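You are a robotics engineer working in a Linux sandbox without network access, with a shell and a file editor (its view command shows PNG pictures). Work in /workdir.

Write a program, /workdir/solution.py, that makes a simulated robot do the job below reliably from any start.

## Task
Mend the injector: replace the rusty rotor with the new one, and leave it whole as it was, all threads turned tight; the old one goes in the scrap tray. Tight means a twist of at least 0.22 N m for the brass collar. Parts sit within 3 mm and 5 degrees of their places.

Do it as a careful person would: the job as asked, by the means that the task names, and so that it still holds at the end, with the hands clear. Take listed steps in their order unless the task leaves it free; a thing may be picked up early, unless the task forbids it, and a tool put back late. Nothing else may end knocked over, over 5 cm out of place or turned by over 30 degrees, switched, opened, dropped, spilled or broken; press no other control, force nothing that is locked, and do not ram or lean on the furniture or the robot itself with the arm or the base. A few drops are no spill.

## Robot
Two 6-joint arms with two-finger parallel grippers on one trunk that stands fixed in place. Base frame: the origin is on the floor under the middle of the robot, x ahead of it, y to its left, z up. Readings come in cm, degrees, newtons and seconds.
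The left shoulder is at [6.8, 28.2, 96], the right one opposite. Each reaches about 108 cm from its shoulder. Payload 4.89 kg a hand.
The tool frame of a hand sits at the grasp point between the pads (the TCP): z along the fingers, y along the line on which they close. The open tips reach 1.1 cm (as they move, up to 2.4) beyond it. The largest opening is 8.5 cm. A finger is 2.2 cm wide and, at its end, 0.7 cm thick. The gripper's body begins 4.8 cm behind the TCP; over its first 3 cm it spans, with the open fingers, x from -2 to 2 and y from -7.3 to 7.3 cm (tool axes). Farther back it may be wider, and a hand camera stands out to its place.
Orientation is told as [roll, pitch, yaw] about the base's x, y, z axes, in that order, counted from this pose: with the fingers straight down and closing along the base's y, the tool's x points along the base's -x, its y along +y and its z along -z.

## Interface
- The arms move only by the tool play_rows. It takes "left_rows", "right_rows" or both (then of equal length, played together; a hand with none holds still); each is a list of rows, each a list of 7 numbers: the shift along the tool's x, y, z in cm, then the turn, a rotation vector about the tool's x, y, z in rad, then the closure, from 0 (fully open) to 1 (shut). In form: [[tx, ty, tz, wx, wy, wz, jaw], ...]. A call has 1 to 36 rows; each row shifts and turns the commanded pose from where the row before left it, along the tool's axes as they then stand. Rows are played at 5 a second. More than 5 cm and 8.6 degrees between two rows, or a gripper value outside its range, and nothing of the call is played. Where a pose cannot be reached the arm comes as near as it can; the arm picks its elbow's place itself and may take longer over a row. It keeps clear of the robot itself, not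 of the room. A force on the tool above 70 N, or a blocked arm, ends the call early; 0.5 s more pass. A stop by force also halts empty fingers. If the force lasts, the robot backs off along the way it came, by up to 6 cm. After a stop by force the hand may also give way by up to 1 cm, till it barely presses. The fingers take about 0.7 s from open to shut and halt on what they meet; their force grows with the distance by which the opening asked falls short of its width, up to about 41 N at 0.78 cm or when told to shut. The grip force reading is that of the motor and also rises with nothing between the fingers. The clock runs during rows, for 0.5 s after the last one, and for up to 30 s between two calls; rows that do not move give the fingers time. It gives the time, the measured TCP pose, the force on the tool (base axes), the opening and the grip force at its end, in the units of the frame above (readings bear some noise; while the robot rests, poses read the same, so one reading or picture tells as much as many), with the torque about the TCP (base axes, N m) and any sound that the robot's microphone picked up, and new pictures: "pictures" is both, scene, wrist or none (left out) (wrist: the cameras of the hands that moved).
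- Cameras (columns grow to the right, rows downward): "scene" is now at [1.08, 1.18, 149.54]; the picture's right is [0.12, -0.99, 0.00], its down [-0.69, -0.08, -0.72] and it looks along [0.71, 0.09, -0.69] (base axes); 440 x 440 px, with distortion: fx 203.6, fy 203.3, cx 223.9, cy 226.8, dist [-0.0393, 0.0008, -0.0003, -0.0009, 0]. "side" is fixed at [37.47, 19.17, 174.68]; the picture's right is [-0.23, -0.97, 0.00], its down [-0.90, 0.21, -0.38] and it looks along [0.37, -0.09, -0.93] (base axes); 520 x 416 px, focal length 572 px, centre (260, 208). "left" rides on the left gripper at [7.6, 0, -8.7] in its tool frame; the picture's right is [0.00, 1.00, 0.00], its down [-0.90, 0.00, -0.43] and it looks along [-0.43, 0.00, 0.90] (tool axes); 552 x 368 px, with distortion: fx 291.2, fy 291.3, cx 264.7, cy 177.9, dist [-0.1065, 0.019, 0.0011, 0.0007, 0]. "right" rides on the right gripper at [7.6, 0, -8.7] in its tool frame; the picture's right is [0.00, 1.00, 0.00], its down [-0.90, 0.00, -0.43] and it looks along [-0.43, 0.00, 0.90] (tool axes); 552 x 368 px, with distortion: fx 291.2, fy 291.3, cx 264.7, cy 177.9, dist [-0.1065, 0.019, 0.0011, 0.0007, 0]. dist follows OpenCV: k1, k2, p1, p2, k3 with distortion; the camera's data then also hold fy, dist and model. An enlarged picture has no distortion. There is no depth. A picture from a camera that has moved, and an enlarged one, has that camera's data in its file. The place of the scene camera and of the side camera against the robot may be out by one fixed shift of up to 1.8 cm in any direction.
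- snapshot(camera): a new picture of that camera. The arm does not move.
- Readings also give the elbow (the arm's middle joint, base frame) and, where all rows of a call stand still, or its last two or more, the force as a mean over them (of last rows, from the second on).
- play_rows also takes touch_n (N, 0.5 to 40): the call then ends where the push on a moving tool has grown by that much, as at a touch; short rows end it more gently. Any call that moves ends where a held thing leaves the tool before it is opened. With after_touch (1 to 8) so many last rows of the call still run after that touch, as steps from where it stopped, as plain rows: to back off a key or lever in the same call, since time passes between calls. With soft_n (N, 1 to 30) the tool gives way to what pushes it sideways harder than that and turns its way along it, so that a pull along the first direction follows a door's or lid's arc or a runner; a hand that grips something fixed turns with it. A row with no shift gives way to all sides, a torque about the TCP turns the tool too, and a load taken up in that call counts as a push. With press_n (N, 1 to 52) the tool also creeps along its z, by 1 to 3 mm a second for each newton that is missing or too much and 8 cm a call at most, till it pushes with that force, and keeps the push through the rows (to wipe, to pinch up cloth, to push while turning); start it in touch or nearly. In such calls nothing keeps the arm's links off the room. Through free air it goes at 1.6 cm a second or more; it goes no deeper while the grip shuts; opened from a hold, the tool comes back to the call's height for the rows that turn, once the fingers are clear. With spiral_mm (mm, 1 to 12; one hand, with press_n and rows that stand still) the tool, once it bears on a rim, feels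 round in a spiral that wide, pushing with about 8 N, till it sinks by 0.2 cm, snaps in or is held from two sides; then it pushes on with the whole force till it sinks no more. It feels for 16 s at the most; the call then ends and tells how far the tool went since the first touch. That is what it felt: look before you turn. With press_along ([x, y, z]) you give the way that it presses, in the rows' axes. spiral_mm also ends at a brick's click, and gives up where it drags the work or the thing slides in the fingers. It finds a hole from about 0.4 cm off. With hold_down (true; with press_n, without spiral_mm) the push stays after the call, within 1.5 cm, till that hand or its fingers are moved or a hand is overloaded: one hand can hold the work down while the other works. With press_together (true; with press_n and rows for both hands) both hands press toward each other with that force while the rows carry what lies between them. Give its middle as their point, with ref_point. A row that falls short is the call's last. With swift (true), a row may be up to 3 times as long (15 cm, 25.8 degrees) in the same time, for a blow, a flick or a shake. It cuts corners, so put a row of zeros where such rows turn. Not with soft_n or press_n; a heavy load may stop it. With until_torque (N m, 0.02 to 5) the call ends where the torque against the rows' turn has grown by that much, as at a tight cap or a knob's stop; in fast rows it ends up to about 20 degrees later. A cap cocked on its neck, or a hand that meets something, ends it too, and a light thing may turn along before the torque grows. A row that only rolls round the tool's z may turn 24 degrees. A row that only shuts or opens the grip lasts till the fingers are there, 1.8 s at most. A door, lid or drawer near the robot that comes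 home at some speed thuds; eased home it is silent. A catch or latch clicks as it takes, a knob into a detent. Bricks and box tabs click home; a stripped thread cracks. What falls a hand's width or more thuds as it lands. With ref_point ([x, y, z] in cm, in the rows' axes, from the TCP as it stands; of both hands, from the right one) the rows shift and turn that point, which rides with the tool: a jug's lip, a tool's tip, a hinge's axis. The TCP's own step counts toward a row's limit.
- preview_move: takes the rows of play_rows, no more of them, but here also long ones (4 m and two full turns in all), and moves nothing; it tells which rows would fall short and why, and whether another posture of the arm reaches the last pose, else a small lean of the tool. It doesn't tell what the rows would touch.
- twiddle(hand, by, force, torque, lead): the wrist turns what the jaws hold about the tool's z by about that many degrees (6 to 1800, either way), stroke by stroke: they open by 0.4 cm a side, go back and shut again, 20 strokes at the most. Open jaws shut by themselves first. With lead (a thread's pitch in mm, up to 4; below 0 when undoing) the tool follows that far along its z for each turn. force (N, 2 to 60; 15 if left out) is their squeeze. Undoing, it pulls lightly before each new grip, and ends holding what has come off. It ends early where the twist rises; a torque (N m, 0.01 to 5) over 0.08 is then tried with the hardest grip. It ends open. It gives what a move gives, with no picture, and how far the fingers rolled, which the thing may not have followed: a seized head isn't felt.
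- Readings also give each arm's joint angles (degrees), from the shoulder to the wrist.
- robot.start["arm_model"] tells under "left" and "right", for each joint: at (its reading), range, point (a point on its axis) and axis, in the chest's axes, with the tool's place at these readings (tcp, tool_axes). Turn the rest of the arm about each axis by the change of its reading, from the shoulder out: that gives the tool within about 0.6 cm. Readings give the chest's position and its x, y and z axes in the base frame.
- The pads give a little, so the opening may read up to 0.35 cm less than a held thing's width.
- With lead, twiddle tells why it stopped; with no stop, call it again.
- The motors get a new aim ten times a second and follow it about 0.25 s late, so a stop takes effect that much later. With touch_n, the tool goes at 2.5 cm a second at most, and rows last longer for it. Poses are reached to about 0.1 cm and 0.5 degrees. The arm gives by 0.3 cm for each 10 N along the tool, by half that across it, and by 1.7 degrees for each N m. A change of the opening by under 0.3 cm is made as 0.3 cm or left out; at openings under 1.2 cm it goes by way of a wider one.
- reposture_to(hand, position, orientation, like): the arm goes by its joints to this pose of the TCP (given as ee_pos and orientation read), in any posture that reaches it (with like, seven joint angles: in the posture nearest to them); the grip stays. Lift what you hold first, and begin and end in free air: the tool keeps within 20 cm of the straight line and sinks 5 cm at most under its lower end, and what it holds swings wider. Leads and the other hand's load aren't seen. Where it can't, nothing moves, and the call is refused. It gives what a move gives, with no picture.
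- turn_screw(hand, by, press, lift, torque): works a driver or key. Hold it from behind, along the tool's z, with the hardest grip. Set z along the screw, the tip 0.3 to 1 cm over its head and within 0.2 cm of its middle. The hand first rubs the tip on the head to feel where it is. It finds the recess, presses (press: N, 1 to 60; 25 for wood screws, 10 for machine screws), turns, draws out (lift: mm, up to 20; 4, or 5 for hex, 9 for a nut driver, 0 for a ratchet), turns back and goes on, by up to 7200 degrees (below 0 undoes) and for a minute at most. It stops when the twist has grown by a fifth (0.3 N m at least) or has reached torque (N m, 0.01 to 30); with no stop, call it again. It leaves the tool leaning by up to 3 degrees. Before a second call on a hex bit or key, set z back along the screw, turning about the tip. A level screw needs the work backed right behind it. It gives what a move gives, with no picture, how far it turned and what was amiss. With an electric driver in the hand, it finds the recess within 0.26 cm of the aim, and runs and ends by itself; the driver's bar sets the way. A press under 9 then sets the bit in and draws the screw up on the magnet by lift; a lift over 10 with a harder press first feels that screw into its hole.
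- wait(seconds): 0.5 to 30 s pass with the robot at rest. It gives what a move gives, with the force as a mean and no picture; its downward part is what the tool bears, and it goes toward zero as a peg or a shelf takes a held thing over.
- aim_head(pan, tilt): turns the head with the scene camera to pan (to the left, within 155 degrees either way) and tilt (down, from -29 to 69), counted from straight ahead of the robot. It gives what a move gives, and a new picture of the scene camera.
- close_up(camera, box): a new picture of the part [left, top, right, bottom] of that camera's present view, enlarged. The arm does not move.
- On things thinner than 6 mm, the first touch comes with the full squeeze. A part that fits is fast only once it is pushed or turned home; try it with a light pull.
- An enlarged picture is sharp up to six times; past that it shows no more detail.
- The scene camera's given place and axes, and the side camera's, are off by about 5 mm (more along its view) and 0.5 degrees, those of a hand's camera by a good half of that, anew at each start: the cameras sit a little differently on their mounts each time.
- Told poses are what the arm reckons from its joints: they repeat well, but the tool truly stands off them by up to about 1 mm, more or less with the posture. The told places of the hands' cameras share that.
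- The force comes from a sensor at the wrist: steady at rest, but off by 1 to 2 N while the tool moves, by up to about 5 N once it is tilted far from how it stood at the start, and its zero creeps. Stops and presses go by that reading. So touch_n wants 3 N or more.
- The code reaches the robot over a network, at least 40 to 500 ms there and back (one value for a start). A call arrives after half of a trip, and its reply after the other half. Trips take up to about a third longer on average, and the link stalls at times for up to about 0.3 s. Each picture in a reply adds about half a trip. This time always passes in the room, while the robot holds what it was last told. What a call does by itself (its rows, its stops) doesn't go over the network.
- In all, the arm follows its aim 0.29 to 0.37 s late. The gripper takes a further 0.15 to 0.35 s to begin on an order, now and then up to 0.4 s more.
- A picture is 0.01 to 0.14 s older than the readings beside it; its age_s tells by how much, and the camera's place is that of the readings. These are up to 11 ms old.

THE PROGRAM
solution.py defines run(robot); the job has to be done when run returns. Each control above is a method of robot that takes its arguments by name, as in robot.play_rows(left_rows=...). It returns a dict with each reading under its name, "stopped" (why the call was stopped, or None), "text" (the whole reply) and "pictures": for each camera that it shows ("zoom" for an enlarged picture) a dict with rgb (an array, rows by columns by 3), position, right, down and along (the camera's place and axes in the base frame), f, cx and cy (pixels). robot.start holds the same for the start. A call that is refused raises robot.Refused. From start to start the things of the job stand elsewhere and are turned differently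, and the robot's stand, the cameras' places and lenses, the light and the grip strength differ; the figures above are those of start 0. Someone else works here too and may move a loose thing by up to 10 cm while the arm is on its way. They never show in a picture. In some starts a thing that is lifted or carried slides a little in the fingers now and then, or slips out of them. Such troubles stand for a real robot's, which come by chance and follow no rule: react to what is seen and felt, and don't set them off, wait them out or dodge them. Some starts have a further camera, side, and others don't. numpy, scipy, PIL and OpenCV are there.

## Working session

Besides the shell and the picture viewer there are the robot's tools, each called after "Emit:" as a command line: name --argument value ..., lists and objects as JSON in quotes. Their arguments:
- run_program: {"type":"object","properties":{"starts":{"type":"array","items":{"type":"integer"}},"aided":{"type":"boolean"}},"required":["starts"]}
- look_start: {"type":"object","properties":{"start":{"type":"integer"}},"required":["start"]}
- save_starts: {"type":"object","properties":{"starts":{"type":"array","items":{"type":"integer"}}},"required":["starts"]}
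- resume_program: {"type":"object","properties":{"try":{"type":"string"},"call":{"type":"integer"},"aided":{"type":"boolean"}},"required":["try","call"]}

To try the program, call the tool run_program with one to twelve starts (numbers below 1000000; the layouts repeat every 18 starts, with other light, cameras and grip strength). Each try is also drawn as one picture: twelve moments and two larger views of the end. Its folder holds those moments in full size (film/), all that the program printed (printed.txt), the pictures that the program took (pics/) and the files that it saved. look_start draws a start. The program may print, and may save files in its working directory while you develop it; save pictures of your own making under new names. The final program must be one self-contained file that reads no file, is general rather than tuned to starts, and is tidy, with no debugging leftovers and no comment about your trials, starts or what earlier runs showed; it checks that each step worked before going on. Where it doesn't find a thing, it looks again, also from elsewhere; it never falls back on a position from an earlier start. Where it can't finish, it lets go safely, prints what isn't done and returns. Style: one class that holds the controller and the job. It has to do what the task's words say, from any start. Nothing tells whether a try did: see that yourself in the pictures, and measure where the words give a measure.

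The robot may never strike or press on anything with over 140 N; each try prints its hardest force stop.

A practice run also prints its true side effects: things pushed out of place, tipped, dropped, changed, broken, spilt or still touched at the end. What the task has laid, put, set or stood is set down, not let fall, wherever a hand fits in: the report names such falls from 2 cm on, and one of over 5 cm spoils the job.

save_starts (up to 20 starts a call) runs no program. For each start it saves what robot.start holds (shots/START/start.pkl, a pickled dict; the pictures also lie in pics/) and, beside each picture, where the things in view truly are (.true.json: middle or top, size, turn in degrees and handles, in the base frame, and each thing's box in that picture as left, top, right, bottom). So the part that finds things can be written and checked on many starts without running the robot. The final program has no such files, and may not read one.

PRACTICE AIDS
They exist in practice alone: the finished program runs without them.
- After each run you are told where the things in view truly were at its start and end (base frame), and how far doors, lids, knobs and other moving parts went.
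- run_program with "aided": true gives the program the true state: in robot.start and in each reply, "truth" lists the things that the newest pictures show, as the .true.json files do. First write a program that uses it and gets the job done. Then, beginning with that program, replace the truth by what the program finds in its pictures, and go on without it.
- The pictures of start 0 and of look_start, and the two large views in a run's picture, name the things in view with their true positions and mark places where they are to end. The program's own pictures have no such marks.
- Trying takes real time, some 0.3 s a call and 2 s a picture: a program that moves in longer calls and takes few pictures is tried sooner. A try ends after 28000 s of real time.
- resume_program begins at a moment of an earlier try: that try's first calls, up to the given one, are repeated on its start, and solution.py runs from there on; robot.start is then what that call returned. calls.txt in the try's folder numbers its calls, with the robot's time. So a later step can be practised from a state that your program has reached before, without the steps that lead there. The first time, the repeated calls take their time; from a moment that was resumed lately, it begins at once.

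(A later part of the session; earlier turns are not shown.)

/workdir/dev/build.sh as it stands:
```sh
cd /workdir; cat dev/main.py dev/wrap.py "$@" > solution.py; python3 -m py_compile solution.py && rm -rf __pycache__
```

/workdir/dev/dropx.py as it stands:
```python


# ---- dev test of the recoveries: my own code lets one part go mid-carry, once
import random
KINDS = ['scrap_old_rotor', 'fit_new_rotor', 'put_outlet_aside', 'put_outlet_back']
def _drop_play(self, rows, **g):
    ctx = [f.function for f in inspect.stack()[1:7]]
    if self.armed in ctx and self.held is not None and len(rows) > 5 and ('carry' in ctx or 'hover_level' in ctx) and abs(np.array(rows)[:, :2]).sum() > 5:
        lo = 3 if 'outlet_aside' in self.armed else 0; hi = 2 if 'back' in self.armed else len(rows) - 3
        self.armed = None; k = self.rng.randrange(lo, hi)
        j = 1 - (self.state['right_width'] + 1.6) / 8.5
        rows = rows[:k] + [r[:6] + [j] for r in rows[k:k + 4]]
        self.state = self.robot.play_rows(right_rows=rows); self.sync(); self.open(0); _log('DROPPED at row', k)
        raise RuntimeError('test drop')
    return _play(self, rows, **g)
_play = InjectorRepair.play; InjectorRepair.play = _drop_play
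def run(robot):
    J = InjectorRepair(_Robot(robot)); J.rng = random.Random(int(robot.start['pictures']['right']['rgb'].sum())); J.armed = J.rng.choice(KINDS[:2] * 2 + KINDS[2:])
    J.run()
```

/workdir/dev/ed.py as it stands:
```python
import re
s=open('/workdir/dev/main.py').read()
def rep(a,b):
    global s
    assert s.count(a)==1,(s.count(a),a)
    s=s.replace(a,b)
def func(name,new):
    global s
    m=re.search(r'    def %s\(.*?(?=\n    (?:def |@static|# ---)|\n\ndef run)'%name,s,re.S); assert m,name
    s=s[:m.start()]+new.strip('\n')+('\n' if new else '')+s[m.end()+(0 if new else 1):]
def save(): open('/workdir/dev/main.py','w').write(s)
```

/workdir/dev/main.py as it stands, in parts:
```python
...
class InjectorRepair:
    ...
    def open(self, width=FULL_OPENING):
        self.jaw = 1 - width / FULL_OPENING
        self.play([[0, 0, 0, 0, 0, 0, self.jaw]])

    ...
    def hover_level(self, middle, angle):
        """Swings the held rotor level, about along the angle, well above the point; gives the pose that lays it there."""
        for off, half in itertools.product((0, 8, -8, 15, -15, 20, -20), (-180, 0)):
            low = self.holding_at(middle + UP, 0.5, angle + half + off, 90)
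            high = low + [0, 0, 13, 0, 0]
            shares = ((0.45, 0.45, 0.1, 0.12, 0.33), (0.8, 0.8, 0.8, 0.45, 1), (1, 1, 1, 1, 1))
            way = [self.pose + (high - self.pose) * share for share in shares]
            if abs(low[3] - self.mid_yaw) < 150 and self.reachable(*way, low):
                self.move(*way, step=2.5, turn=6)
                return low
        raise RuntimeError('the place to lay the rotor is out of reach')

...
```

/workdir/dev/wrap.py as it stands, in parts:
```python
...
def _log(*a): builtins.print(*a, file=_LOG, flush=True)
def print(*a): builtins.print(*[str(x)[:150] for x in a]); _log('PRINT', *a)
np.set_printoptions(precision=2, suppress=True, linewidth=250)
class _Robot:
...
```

Emit:
run_program --starts '[55,105,40,117,118,119,120,121,122,123,124,125]' --aided true

```text
start 55: the program ran to its end; ended at 550 s after 290 calls; force stops 0; side effects: none; picture: runs/021_start55/film.png
truly, at the start (base frame, cm): new rotor middle [64.0, -13.8, 79.6], turned -135.0 degrees; injector outlet middle [74.2, -2.8, 88.6], turned -135.0 degrees; brass collar middle [74.2, -2.8, 85.7], turned -135.0 degrees; worm scrap top [72.8, 16.2, 74.4], turned -133.0 degrees; scrap tray middle [72.8, 16.2, 75.7], turned -133.0 degrees
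truly, at the end (base frame, cm): new rotor middle [74.3, -2.8, 82.6], turned -135.0 degrees; injector outlet middle [74.2, -2.9, 88.6], turned -133.0 degrees; brass collar middle [74.2, -2.8, 85.7], turned -134.0 degrees; rusty rotor middle [73.1, 16.3, 75.4], turned 145.0 degrees; worm scrap top [72.8, 16.3, 74.4], turned -133.0 degrees; scrap tray middle [72.8, 16.3, 75.7], turned -133.0 degrees; injector leaflet middle [94.3, -13.7, 87.3], turned -141.0 degrees
The injector is mended.

start 105: the program ran to its end; ended at 617 s after 333 calls; force stops 0; side effects: none; picture: runs/021_start105/film.png
truly, at the start (base frame, cm): new rotor middle [74.6, -17.3, 79.6], turned -135.0 degrees; injector outlet middle [84.9, -6.4, 88.6], turned -135.0 degrees; brass collar middle [84.9, -6.4, 85.7], turned -135.0 degrees; worm scrap top [83.4, 12.7, 74.4], turned -133.0 degrees
truly, at the end (base frame, cm): new rotor middle [84.8, -6.3, 82.6], turned -135.0 degrees; injector outlet middle [84.8, -6.4, 88.6], turned -131.0 degrees; brass collar middle [84.9, -6.4, 85.7], turned 121.0 degrees; rusty rotor middle [84.2, 12.4, 75.4], turned -43.0 degrees; worm scrap top [83.5, 12.7, 74.4], turned -133.0 degrees; scrap tray middle [83.5, 12.7, 75.7], turned -133.0 degrees; injector leaflet middle [107.1, -22.2, 87.3], turned -133.0 degrees
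fit the new rotor: stopped in row 3 (right hand): the held thing left the tool
The injector is mended.

start 40: the program ran to its end; ended at 471 s after 284 calls; force stops 0; side effects: none; picture: runs/021_start40/film.png
truly, at the start (base frame, cm): new rotor middle [71.1, -20.9, 79.6], turned -135.0 degrees; injector outlet middle [81.3, -9.9, 88.6], turned -135.0 degrees; brass collar middle [81.3, -9.9, 85.7], turned -135.0 degrees; worm scrap top [79.9, 9.2, 74.4], turned -133.0 degrees; scrap tray middle [79.9, 9.2, 75.7], turned -133.0 degrees
truly, at the end (base frame, cm): new rotor middle [81.4, -9.9, 82.6], turned -135.0 degrees; injector outlet middle [81.3, -10.0, 88.6], turned -127.0 degrees; brass collar middle [81.3, -9.9, 85.7], turned -159.0 degrees; rusty rotor middle [80.2, 9.6, 75.4], turned 136.0 degrees; worm scrap top [79.9, 9.2, 74.4], turned -133.0 degrees; scrap tray middle [79.9, 9.2, 75.7], turned -133.0 degrees; injector leaflet middle [101.1, -30.2, 87.3], turned -130.0 degrees
The injector is mended.

start 117: the program ran to its end; ended at 443 s after 284 calls; force stops 0; side effects: none; picture: runs/021_start117/film.png
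truly, at the start (base frame, cm): new rotor middle [71.1, -20.9, 79.6], turned -135.0 degrees; injector outlet middle [81.3, -9.9, 88.6], turned -135.0 degrees; brass collar middle [81.3, -9.9, 85.7], turned -135.0 degrees; worm scrap top [79.9, 9.2, 74.4], turned -133.0 degrees; scrap tray middle [79.9, 9.2, 75.7], turned -133.0 degrees
truly, at the end (base frame, cm): new rotor middle [81.3, -9.9, 82.6], turned -135.0 degrees; injector outlet middle [81.3, -9.9, 88.6], turned -135.0 degrees; brass collar middle [81.3, -9.9, 85.7], turned -136.0 degrees; rusty rotor middle [80.1, 9.5, 75.4], turned 137.0 degrees; worm scrap top [79.9, 9.2, 74.4], turned -133.0 degrees; injector leaflet middle [96.8, -22.6, 87.3], turned -126.0 degrees; scrap tray middle [79.9, 9.2, 75.7], turned -133.0 degrees
The injector is mended.

start 118: the program ran to its end; ended at 542 s after 290 calls; force stops 0; side effects: none; picture: runs/021_start118/film.png
truly, at the start (base frame, cm): new rotor middle [67.5, -24.4, 79.6], turned -135.0 degrees; injector outlet middle [77.8, -13.5, 88.6], turned -135.0 degrees; brass collar middle [77.8, -13.5, 85.7], turned -135.0 degrees; worm scrap top [76.4, 5.6, 74.4], turned -133.0 degrees; scrap tray middle [76.4, 5.6, 75.7], turned -133.0 degrees
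truly, at the end (base frame, cm): new rotor middle [77.8, -13.4, 82.6], turned -135.0 degrees; injector outlet middle [77.7, -13.4, 88.6], turned -133.0 degrees; brass collar middle [77.8, -13.5, 85.7], turned 133.0 degrees; rusty rotor middle [76.8, 5.8, 75.4], turned 137.0 degrees; worm scrap top [76.4, 5.6, 74.4], turned -133.0 degrees; scrap tray middle [76.4, 5.6, 75.7], turned -133.0 degrees; injector leaflet middle [95.6, -26.2, 87.3], turned -144.0 degrees
The injector is mended.

start 119: the program ran to its end; ended at 571 s after 292 calls; force stops 0; side effects: none; picture: runs/021_start119/film.png
truly, at the start (base frame, cm): new rotor middle [71.1, -13.8, 79.6], turned -135.0 degrees; injector outlet middle [81.3, -2.8, 88.6], turned -135.0 degrees; brass collar middle [81.3, -2.8, 85.7], turned -135.0 degrees; worm scrap top [79.9, 16.2, 74.4], turned -133.0 degrees; scrap tray middle [79.9, 16.2, 75.7], turned -133.0 degrees
truly, at the end (base frame, cm): new rotor middle [81.3, -2.8, 82.6], turned -135.0 degrees; injector outlet middle [81.3, -2.8, 88.6], turned -135.0 degrees; brass collar middle [81.3, -2.8, 85.7], turned 126.0 degrees; rusty rotor middle [79.8, 16.8, 75.4], turned 145.0 degrees; worm scrap top [79.9, 16.3, 74.4], turned -133.0 degrees; scrap tray middle [79.9, 16.3, 75.7], turned -133.0 degrees; injector leaflet middle [98.9, -16.7, 87.3], turned -135.0 degrees
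The injector is mended.

start 120: the program ran to its end; ended at 509 s after 297 calls; force stops 0; side effects: none; picture: runs/021_start120/film.png
truly, at the start (base frame, cm): new rotor middle [71.1, -13.8, 79.6], turned -135.0 degrees; injector outlet middle [81.3, -2.8, 88.6], turned -135.0 degrees; brass collar middle [81.3, -2.8, 85.7], turned -135.0 degrees; worm scrap top [79.9, 16.2, 74.4], turned -133.0 degrees
truly, at the end (base frame, cm): new rotor middle [81.4, -2.8, 82.6], turned -135.0 degrees; injector outlet middle [81.3, -2.8, 88.6], turned -134.0 degrees; brass collar middle [81.3, -2.8, 85.7], turned 126.0 degrees; rusty rotor middle [80.2, 16.4, 75.4], turned 145.0 degrees; worm scrap top [79.9, 16.2, 74.4], turned -133.0 degrees; scrap tray middle [79.9, 16.2, 75.7], turned -133.0 degrees; injector leaflet middle [106.3, -15.6, 87.3], turned -127.0 degrees
The injector is mended.

start 121: the program ran to its end; ended at 532 s after 332 calls; force stops 0; side effects: none; picture: runs/021_start121/film.png
truly, at the start (base frame, cm): new rotor middle [71.1, -20.9, 79.6], turned -135.0 degrees; injector outlet middle [81.3, -9.9, 88.6], turned -135.0 degrees; brass collar middle [81.3, -9.9, 85.7], turned -135.0 degrees; worm scrap top [79.9, 9.2, 74.4], turned -133.0 degrees
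truly, at the end (base frame, cm): new rotor middle [81.3, -10.0, 82.6], turned -135.0 degrees; injector outlet middle [81.4, -9.9, 88.6], turned -133.0 degrees; brass collar middle [81.3, -9.9, 85.7], turned -139.0 degrees; rusty rotor middle [80.4, 9.7, 75.4], turned 137.0 degrees; worm scrap top [79.9, 9.2, 74.4], turned -133.0 degrees; scrap tray middle [79.9, 9.2, 75.7], turned -133.0 degrees; injector leaflet middle [102.9, -24.2, 87.3], turned -139.0 degrees
undo the collar and put the outlet aside: stopped in row 3 (right hand): the held thing left the tool
The injector is mended.

start 122: the program ran to its end; ended at 466 s after 285 calls; force stops 0; side effects: none; picture: runs/021_start122/film.png
truly, at the start (base frame, cm): new rotor middle [60.5, -24.4, 79.6], turned -135.0 degrees; injector outlet middle [70.7, -13.4, 88.6], turned -135.0 degrees; brass collar middle [70.7, -13.4, 85.7], turned -135.0 degrees; worm scrap top [69.3, 5.7, 74.4], turned -133.0 degrees
truly, at the end (base frame, cm): new rotor middle [70.7, -13.4, 82.6], turned -135.0 degrees; injector outlet middle [70.7, -13.4, 88.6], turned -134.0 degrees; brass collar middle [70.7, -13.4, 85.7], turned -133.0 degrees; rusty rotor middle [70.0, 6.4, 75.4], turned 138.0 degrees; worm scrap top [69.3, 5.7, 74.4], turned -133.0 degrees; scrap tray middle [69.3, 5.7, 75.7], turned -133.0 degrees; injector leaflet middle [88.2, -29.7, 87.3], turned -125.0 degrees
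The injector is mended.

start 123: the program ran to its end; ended at 518 s after 286 calls; force stops 0; side effects: none; picture: runs/021_start123/film.png
truly, at the start (base frame, cm): new rotor middle [74.6, -17.3, 79.6], turned -135.0 degrees; injector outlet middle [84.9, -6.4, 88.6], turned -135.0 degrees; brass collar middle [84.9, -6.4, 85.7], turned -135.0 degrees; worm scrap top [83.4, 12.7, 74.4], turned -133.0 degrees
truly, at the end (base frame, cm): new rotor middle [84.9, -6.4, 82.6], turned -135.0 degrees; injector outlet middle [84.9, -6.4, 88.6], turned -134.0 degrees; brass collar middle [84.9, -6.4, 85.7], turned -123.0 degrees; rusty rotor middle [84.0, 13.2, 75.4], turned 137.0 degrees; worm scrap top [83.5, 12.7, 74.4], turned -133.0 degrees; scrap tray middle [83.5, 12.7, 75.7], turned -133.0 degrees; injector leaflet middle [107.1, -22.2, 87.3], turned -133.0 degrees
The injector is mended.

start 124: the program ran to its end; ended at 609 s after 308 calls; force stops 0; side effects: none; picture: runs/021_start124/film.png
truly, at the start (base frame, cm): new rotor middle [71.1, -27.9, 79.6], turned -135.0 degrees; injector outlet middle [81.3, -17.0, 88.6], turned -135.0 degrees; brass collar middle [81.3, -17.0, 85.7], turned -135.0 degrees; worm scrap top [79.9, 2.1, 74.4], turned -133.0 degrees
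truly, at the end (base frame, cm): new rotor middle [81.3, -17.0, 82.6], turned -135.0 degrees; injector outlet middle [81.3, -17.0, 88.6], turned -155.0 degrees; brass collar middle [81.3, -17.0, 85.7], turned -141.0 degrees; rusty rotor middle [80.6, 1.7, 75.4], turned -43.0 degrees; worm scrap top [79.9, 2.1, 74.4], turned -133.0 degrees; scrap tray middle [79.9, 2.1, 75.7], turned -133.0 degrees; injector leaflet middle [101.4, -31.3, 87.3], turned -145.0 degrees
put the outlet back: stopped in row 5 (right hand): the held thing left the tool
The injector is mended.

start 125: the program ran to its end; ended at 521 s after 307 calls; force stops 0; side effects: none; picture: runs/021_start125/film.png
truly, at the start (base frame, cm): new rotor middle [60.5, -24.4, 79.6], turned -135.0 degrees; injector outlet middle [70.7, -13.4, 88.6], turned -135.0 degrees; brass collar middle [70.7, -13.4, 85.7], turned -135.0 degrees; worm scrap top [69.3, 5.7, 74.4], turned -133.0 degrees; scrap tray middle [69.3, 5.7, 75.7], turned -133.0 degrees
truly, at the end (base frame, cm): new rotor middle [70.6, -13.4, 82.6], turned -134.0 degrees; injector outlet middle [70.7, -13.4, 88.6], turned -148.0 degrees; brass collar middle [70.7, -13.4, 85.7], turned -137.0 degrees; rusty rotor middle [69.7, 6.0, 75.4], turned 137.0 degrees; worm scrap top [69.3, 5.7, 74.4], turned -133.0 degrees; injector leaflet middle [85.3, -23.0, 87.3], turned -133.0 degrees; scrap tray middle [69.3, 5.7, 75.7], turned -133.0 degrees
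put the outlet back: stopped in row 5 (right hand): the held thing left the tool
The injector is mended.
```

```bash
cd /workdir; cp dev/main.py dev/main_v021.py; for d in runs/021_*; do echo "$d $(grep '= feel_height' $d/log.txt | awk '{printf "%.2f ", $3}') | lower $(grep '= lower' $d/log.txt | awk '{printf "%s ", substr($3,1,5)}') | tip $(grep -A0 '= best_match' $d/log.txt | awk '{print $NF}' | tr -d ')' | sort -n | head -3 | awk '{printf "%.2f ",$1}')"; done; grep -n "snap<scrap" runs/021_start105/log.txt | cut -c1-60; ls runs/021_start105/film
```

```text
runs/021_start105 12.75 14.28 0.00 0.00 14.29 12.74  | lower 88.97 78.48 90.5 76.94 None None None 88.76 90.51 90.28 88.96  | tip 0.00 0.00 0.00 
runs/021_start117 12.77 14.29 0.00 14.30 12.78  | lower 89.08 78.56 90.6 77.07 None None 88.94 90.61 90.39 89.09  | tip 0.00 0.00 0.00 
runs/021_start118 12.81 14.34 0.00 14.35 12.83  | lower 89.0 78.5 90.53 77.0 None None 88.81 90.54 90.29 89.02  | tip 0.00 0.00 0.00 
runs/021_start119 12.81 14.34 0.00 14.30 12.80  | lower 89.06 78.54 90.59 77.05 None None 88.79 90.55 90.34 89.05  | tip 0.00 0.00 0.00 
runs/021_start120 12.86 14.37 0.00 14.38 12.86  | lower 89.05 78.52 90.56 77.05 None None 88.75 90.57 90.31 89.05  | tip 0.00 0.00 0.00 
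runs/021_start121 12.76 14.28 0.00 14.29 12.77  | lower 89.05 78.53 90.57 77.03 None None 88.9 90.58 90.37 89.06  | tip 0.00 0.00 0.00 
runs/021_start122 12.82 14.35 0.00 14.34 12.84  | lower 89.06 79.67 90.59 77.07 None None 88.81 90.58 90.44 89.08  | tip 0.00 0.00 0.00 
runs/021_start123 12.80 14.31 0.00 14.31 12.78  | lower 89.12 78.58 90.63 77.09 None None 89.82 90.63 90.47 89.1  | tip 0.00 0.00 0.00 
runs/021_start124 12.81 14.32 0.00 14.34 12.81  | lower 89.03 78.54 90.54 77.01 None None 88.84 90.56 90.36 89.03  | tip 0.00 0.00 0.00 
runs/021_start125 12.75 14.25 0.00 14.25 12.71  | lower 89.12 78.55 90.62 77.09 None None 89.05 90.62 90.47 89.08  | tip 0.00 0.00 0.00 
runs/021_start40 12.73 14.27 0.00 14.26 12.75  | lower 89.06 78.54 90.6 77.04 None None 88.89 90.59 90.45 89.08  | tip 0.00 0.00 0.00 
runs/021_start55 12.79 14.32 0.00 14.33 12.80  | lower 89.01 78.5 90.54 76.99 None None 88.8 90.55 90.3 89.02  | tip 0.00 0.00 0.00 
179:158 rest<snap<scrap_old_rotor t 280.5 [79.68, 8.72, 89.4
180:159 snap<scrap_old_rotor snapshot | new rotor [74.6, -17
189:166 rest<snap<scrap_old_rotor t 293.8 [79.7, 8.63, 89.47
190:167 snap<scrap_old_rotor snapshot | new rotor [74.6, -17
00_0s.png
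01_25s.png
02_60s.png
03_85s.png
04_110s.png
05_141s.png
06_194s.png
07_246s.png
08_311s.png
09_391s.png
10_514s.png
11_617s.png
```

View /workdir/runs/021_start105/film.png

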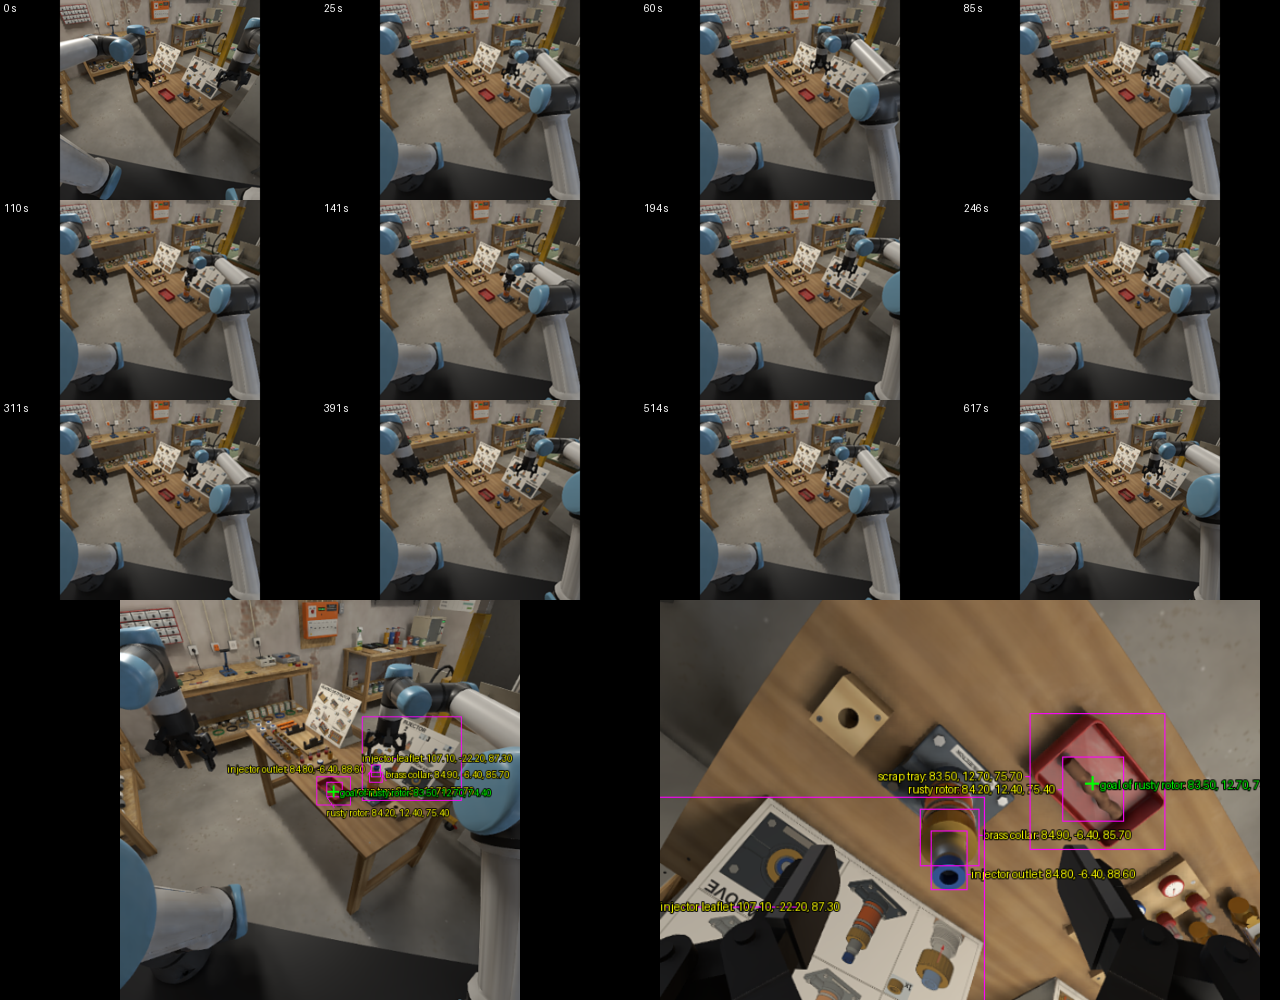

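```bash
cd /workdir; python3 - <<'E'
exec(open('/workdir/dev/ed.py').read())
rep("for off, half in itertools.product((0, 8, -8, 15, -15, 20, -20), (-180, 0)):","for half, off in itertools.product((-180, 0), (0, 8, -8, 15, -15, 20, -20)):")
save()
s=open('/workdir/dev/wrap.py').read()
s=s.replace("builtins.print(*[str(x)[:150] for x in a])","builtins.print(*[str(x).replace('stopped in row','row').replace('(right hand): the held thing left the tool','SLIP')[:90] for x in a]) if _once(a) else None").replace("np.set_print","_said = set()\ndef _once(a): new = a not in _said or 'held thing' in a[0]; _said.add(a); return new\nnp.set_print")
open('/workdir/dev/wrap.py','w').write(s)
E
dev/build.sh dev/dropx.py
```

```text
(no output)
```

Emit:
run_program --starts '[126,127,128,129,130,131,132,133,134,135,136,137]' --aided true

```text
start 126: the program ran to its end; ended at 669 s after 360 calls; force stops 0; side effects: none; picture: runs/022_start126/film.png
truly, at the start (base frame, cm): new rotor middle [64.0, -6.7, 79.6], turned -135.0 degrees; injector outlet middle [74.2, 4.2, 88.6], turned -135.0 degrees; brass collar middle [74.2, 4.2, 85.7], turned -135.0 degrees; worm scrap top [72.8, 23.3, 74.4], turned -133.0 degrees; scrap tray middle [72.8, 23.3, 75.7], turned -133.0 degrees
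truly, at the end (base frame, cm): new rotor middle [74.2, 4.2, 82.6], turned -141.0 degrees; injector outlet middle [74.3, 4.2, 88.6], turned -122.0 degrees; brass collar middle [74.2, 4.2, 85.7], turned -134.0 degrees; rusty rotor middle [73.5, 23.3, 75.4], turned 145.0 degrees; worm scrap top [72.8, 23.3, 74.4], turned -133.0 degrees; injector leaflet middle [88.1, -6.6, 87.3], turned -135.0 degrees; scrap tray middle [72.8, 23.3, 75.7], turned -133.0 degrees
undo the collar and put the outlet aside: row 3 SLIP
fit the new rotor: row 6 SLIP
put the outlet back: test drop
The injector is mended.

start 127: the program ran to its end; ended at 581 s after 416 calls; force stops 0; side effects: none; picture: runs/022_start127/film.png
truly, at the start (base frame, cm): new rotor middle [64.0, -13.8, 79.6], turned -135.0 degrees; injector outlet middle [74.2, -2.8, 88.6], turned -135.0 degrees; brass collar middle [74.2, -2.8, 85.7], turned -135.0 degrees; worm scrap top [72.8, 16.2, 74.4], turned -133.0 degrees
truly, at the end (base frame, cm): new rotor middle [66.3, -7.3, 77.5], turned -39.0 degrees; injector outlet middle [60.5, 3.8, 76.8], turned -135.0 degrees; brass collar middle [60.5, 3.8, 75.1], turned 129.0 degrees; rusty rotor middle [73.0, 16.3, 75.4], turned 145.0 degrees; worm scrap top [72.8, 16.3, 74.4], turned -133.0 degrees; scrap tray middle [72.8, 16.3, 75.7], turned -133.0 degrees; injector leaflet middle [94.3, -13.7, 87.3], turned -141.0 degrees
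fit the new rotor: row 5 SLIP
fit the new rotor: test drop
fit the new rotor: the fingers did not close on the new rotor
Not done: fit the new rotor; put the outlet back; tighten the collar

start 128: the program ran to its end; ended at 825 s after 464 calls; force stops 0; side effects: none; picture: runs/022_start128/film.png
truly, at the start (base frame, cm): new rotor middle [67.5, -31.5, 79.6], turned -135.0 degrees; injector outlet middle [77.8, -20.5, 88.6], turned -135.0 degrees; brass collar middle [77.8, -20.5, 85.7], turned -135.0 degrees; worm scrap top [76.4, -1.4, 74.4], turned -133.0 degrees; scrap tray middle [76.4, -1.4, 75.7], turned -133.0 degrees
truly, at the end (base frame, cm): new rotor middle [77.8, -20.6, 82.6], turned -134.0 degrees; injector outlet middle [77.8, -20.5, 88.6], turned -133.0 degrees; brass collar middle [77.8, -20.5, 85.7], turned -133.0 degrees; rusty rotor middle [79.0, 0.5, 76.9], turned 163.0 degrees; worm scrap top [77.3, -1.7, 74.4], turned -134.0 degrees; scrap tray middle [77.3, -1.7, 75.7], turned -134.0 degrees; injector leaflet middle [98.8, -30.1, 87.3], turned -119.0 degrees
lay the rusty rotor in the scrap tray: test drop
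lay the rusty rotor in the scrap tray: the fingers did not close on the rusty rotor
The injector is mended.

start 129: the program ran to its end; ended at 481 s after 310 calls; force stops 0; side effects: none; picture: runs/022_start129/film.png
truly, at the start (base frame, cm): new rotor middle [71.1, -20.9, 79.6], turned -135.0 degrees; injector outlet middle [81.3, -9.9, 88.6], turned -135.0 degrees; brass collar middle [81.3, -9.9, 85.7], turned -135.0 degrees; worm scrap top [79.9, 9.2, 74.4], turned -133.0 degrees; scrap tray middle [79.9, 9.2, 75.7], turned -133.0 degrees
truly, at the end (base frame, cm): new rotor middle [81.3, -9.9, 82.6], turned -135.0 degrees; injector outlet middle [81.4, -10.0, 88.6], turned -134.0 degrees; brass collar middle [81.3, -9.9, 85.7], turned -136.0 degrees; rusty rotor middle [79.9, 7.1, 75.4], turned -73.0 degrees; worm scrap top [80.1, 9.1, 74.4], turned -134.0 degrees; scrap tray middle [80.1, 9.1, 75.7], turned -134.0 degrees; injector leaflet middle [99.9, -29.2, 87.3], turned -129.0 degrees
lay the rusty rotor in the scrap tray: test drop
The injector is mended.

start 130: the program ran to its end; ended at 530 s after 338 calls; force stops 0; side effects: none; picture: runs/022_start130/film.png
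truly, at the start (base frame, cm): new rotor middle [71.1, -20.9, 79.6], turned -135.0 degrees; injector outlet middle [81.3, -9.9, 88.6], turned -135.0 degrees; brass collar middle [81.3, -9.9, 85.7], turned -135.0 degrees; worm scrap top [79.9, 9.2, 74.4], turned -133.0 degrees
truly, at the end (base frame, cm): new rotor middle [81.3, -9.9, 82.6], turned -134.0 degrees; injector outlet middle [81.2, -9.9, 88.6], turned -131.0 degrees; brass collar middle [81.3, -9.9, 85.7], turned -127.0 degrees; rusty rotor middle [80.4, 9.0, 75.4], turned 138.0 degrees; worm scrap top [79.9, 9.2, 74.4], turned -133.0 degrees; scrap tray middle [79.9, 9.2, 75.7], turned -133.0 degrees; injector leaflet middle [101.1, -30.2, 87.3], turned -130.0 degrees
put the outlet back: test drop
The injector is mended.

start 131: the program ran to its end; ended at 507 s after 385 calls; force stops 0; side effects: none; picture: runs/022_start131/film.png
truly, at the start (base frame, cm): new rotor middle [53.4, -17.3, 79.6], turned -135.0 degrees; injector outlet middle [63.6, -6.4, 88.6], turned -135.0 degrees; brass collar middle [63.6, -6.4, 85.7], turned -135.0 degrees; worm scrap top [62.2, 12.7, 74.4], turned -133.0 degrees; injector leaflet middle [80.6, -22.0, 87.3], turned -129.0 degrees; scrap tray middle [62.2, 12.7, 75.7], turned -133.0 degrees
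truly, at the end (base frame, cm): new rotor middle [57.3, -24.1, 75.0], turned 150.0 degrees; injector outlet middle [49.8, 0.3, 76.8], turned -134.0 degrees; brass collar middle [49.8, 0.3, 75.1], turned 130.0 degrees; rusty rotor middle [62.4, 13.0, 75.4], turned 145.0 degrees; worm scrap top [62.2, 12.7, 74.4], turned -133.0 degrees; scrap tray middle [62.2, 12.7, 75.7], turned -133.0 degrees; injector leaflet middle [81.6, -22.8, 87.3], turned -126.0 degrees
fit the new rotor: test drop
fit the new rotor: the new rotor's head is not seen from close by
Not done: fit the new rotor; put the outlet back; tighten the collar

start 132: the program ran to its end; ended at 536 s after 405 calls; force stops 0; side effects: none; picture: runs/022_start132/film.png
truly, at the start (base frame, cm): new rotor middle [56.9, -13.8, 79.6], turned -135.0 degrees; injector outlet middle [67.2, -2.8, 88.6], turned -135.0 degrees; brass collar middle [67.2, -2.8, 85.7], turned -135.0 degrees; worm scrap top [65.8, 16.2, 74.4], turned -133.0 degrees
truly, at the end (base frame, cm): new rotor middle [76.8, -16.3, 75.0], turned -30.0 degrees; injector outlet middle [53.3, 3.7, 76.8], turned -135.0 degrees; brass collar middle [53.3, 3.7, 75.1], turned 131.0 degrees; rusty rotor middle [66.1, 16.2, 75.4], turned 145.0 degrees; worm scrap top [65.8, 16.3, 74.4], turned -133.0 degrees; scrap tray middle [65.8, 16.3, 75.7], turned -133.0 degrees; injector leaflet middle [92.2, -10.8, 87.3], turned -120.0 degrees
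fit the new rotor: test drop
fit the new rotor: the new rotor is not in sight
Not done: fit the new rotor; put the outlet back; tighten the collar

start 133: the program ran to its end; ended at 537 s after 316 calls; force stops 0; side effects: none; picture: runs/022_start133/film.png
truly, at the start (base frame, cm): new rotor middle [64.0, -13.8, 79.6], turned -135.0 degrees; injector outlet middle [74.2, -2.8, 88.6], turned -135.0 degrees; brass collar middle [74.2, -2.8, 85.7], turned -135.0 degrees; worm scrap top [72.8, 16.2, 74.4], turned -133.0 degrees
truly, at the end (base frame, cm): new rotor middle [74.3, -2.7, 82.6], turned -135.0 degrees; injector outlet middle [74.3, -2.8, 88.6], turned -129.0 degrees; brass collar middle [74.2, -2.8, 85.7], turned 128.0 degrees; rusty rotor middle [73.5, 16.4, 75.4], turned 146.0 degrees; worm scrap top [72.8, 16.2, 74.4], turned -133.0 degrees; scrap tray middle [72.8, 16.2, 75.7], turned -133.0 degrees; injector leaflet middle [96.2, -19.1, 87.3], turned -121.0 degrees
undo the collar and put the outlet aside: test drop
The injector is mended.

start 134: the program ran to its end; ended at 290 s after 202 calls; force stops 0; side effects: worm worn was dropped, not set down; picture: runs/022_start134/film.png
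truly, at the start (base frame, cm): new rotor middle [71.1, -13.8, 79.6], turned -135.0 degrees; injector outlet middle [81.3, -2.8, 88.6], turned -135.0 degrees; brass collar middle [81.3, -2.8, 85.7], turned -135.0 degrees; worm scrap top [79.9, 16.2, 74.4], turned -133.0 degrees
truly, at the end (base frame, cm): new rotor middle [71.1, -13.8, 79.6], turned -135.0 degrees; injector outlet middle [67.3, 3.5, 76.8], turned -134.0 degrees; brass collar middle [67.3, 3.4, 75.1], turned 129.0 degrees; rusty rotor middle [71.9, 4.1, 75.0], turned -137.0 degrees; worm scrap top [82.8, 19.2, 74.4], turned -125.0 degrees; injector leaflet middle [94.2, -16.8, 87.3], turned -131.0 degrees; scrap tray middle [82.8, 19.2, 75.7], turned -125.0 degrees
lay the rusty rotor in the scrap tray: row 7 SLIP
lay the rusty rotor in the scrap tray: test drop
lay the rusty rotor in the scrap tray: a pose is out of reach
take the hand away: a pose is out of reach
Not done: lay the rusty rotor in the scrap tray; fit the new rotor; put the outlet back; t

start 135: the program ran to its end; ended at 463 s after 405 calls; force stops 0; side effects: worm worn was dropped, not set down; picture: runs/022_start135/film.png
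truly, at the start (base frame, cm): new rotor middle [71.1, -20.9, 79.6], turned -135.0 degrees; injector outlet middle [81.3, -9.9, 88.6], turned -135.0 degrees; brass collar middle [81.3, -9.9, 85.7], turned -135.0 degrees; worm scrap top [79.9, 9.2, 74.4], turned -133.0 degrees
truly, at the end (base frame, cm): new rotor middle [71.1, -20.9, 79.6], turned -135.0 degrees; injector outlet middle [67.6, -3.3, 76.8], turned -135.0 degrees; brass collar middle [67.6, -3.3, 75.1], turned -135.0 degrees; rusty rotor middle [92.0, 2.1, 75.0], turned -103.0 degrees; worm scrap top [79.9, 9.2, 74.4], turned -133.0 degrees; injector leaflet middle [96.8, -22.6, 87.3], turned -126.0 degrees; scrap tray middle [79.9, 9.2, 75.7], turned -133.0 degrees
lay the rusty rotor in the scrap tray: test drop
lay the rusty rotor in the scrap tray: the fingers find no room by the rusty rotor
Not done: lay the rusty rotor in the scrap tray; fit the new rotor; put the outlet back; t

start 136: the program ran to its end; ended at 930 s after 512 calls; force stops 0; side effects: none; picture: runs/022_start136/film.png
truly, at the start (base frame, cm): new rotor middle [67.5, -24.4, 79.6], turned -135.0 degrees; injector outlet middle [77.8, -13.4, 88.6], turned -135.0 degrees; brass collar middle [77.8, -13.4, 85.7], turned -135.0 degrees; worm scrap top [76.4, 5.7, 74.4], turned -133.0 degrees; scrap tray middle [76.4, 5.7, 75.7], turned -133.0 degrees
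truly, at the end (base frame, cm): new rotor middle [77.7, -13.4, 82.6], turned -134.0 degrees; injector outlet middle [77.7, -13.4, 88.6], turned -128.0 degrees; brass collar middle [77.8, -13.4, 85.7], turned 139.0 degrees; rusty rotor middle [78.8, 10.7, 75.4], turned 138.0 degrees; worm scrap top [78.6, 9.7, 74.4], turned -133.0 degrees; injector leaflet middle [95.7, -26.2, 87.3], turned -144.0 degrees; scrap tray middle [78.6, 9.7, 75.7], turned -133.0 degrees
lay the rusty rotor in the scrap tray: test drop
lay the rusty rotor in the scrap tray: the place to lay the rotor is out of reach
fit the new rotor: row 4 SLIP
put the outlet back: row 5 SLIP
The injector is mended.

start 137: the program ran to its end; ended at 516 s after 319 calls; force stops 0; side effects: none; picture: runs/022_start137/film.png
truly, at the start (base frame, cm): new rotor middle [71.1, -13.8, 79.6], turned -135.0 degrees; injector outlet middle [81.3, -2.8, 88.6], turned -135.0 degrees; brass collar middle [81.3, -2.8, 85.7], turned -135.0 degrees; worm scrap top [79.9, 16.2, 74.4], turned -133.0 degrees
truly, at the end (base frame, cm): new rotor middle [81.3, -2.9, 82.6], turned -135.0 degrees; injector outlet middle [81.4, -2.8, 88.6], turned -133.0 degrees; brass collar middle [81.3, -2.8, 85.7], turned 118.0 degrees; rusty rotor middle [80.2, 16.5, 75.4], turned 146.0 degrees; worm scrap top [79.9, 16.3, 74.4], turned -133.0 degrees; scrap tray middle [79.9, 16.3, 75.7], turned -133.0 degrees; injector leaflet middle [98.9, -16.7, 87.3], turned -135.0 degrees
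put the outlet back: test drop
The injector is mended.
```

```bash
cd /workdir; ls; ls dev; ls runs | tail -30; wc -l dev/main.py
```

```text
dev
pics
runs
shots
solution.py
start0
base.py
build.sh
data.py
dropx.py
e1.py
e2.py
e3.py
e4.py
e5.py
e6.py
ed.py
gather.py
l.sh
lg.sh
main.py
main_v019.py
main_v021.py
mont.py
off.py
p1.py
quiet.py
slips.sh
tq.py
v1.py
v1base.py
v2.py
v3.py
wrap.py
020_start112
020_start113
020_start114
020_start115
020_start116
020_start55
021_start105
021_start117
021_start118
021_start119
021_start120
021_start121
021_start122
021_start123
021_start124
021_start125
021_start40
021_start55
022_start126
022_start127
022_start128
022_start129
022_start130
022_start131
022_start132
022_start133
022_start134
022_start135
022_start136
022_start137
814 dev/main.py
```

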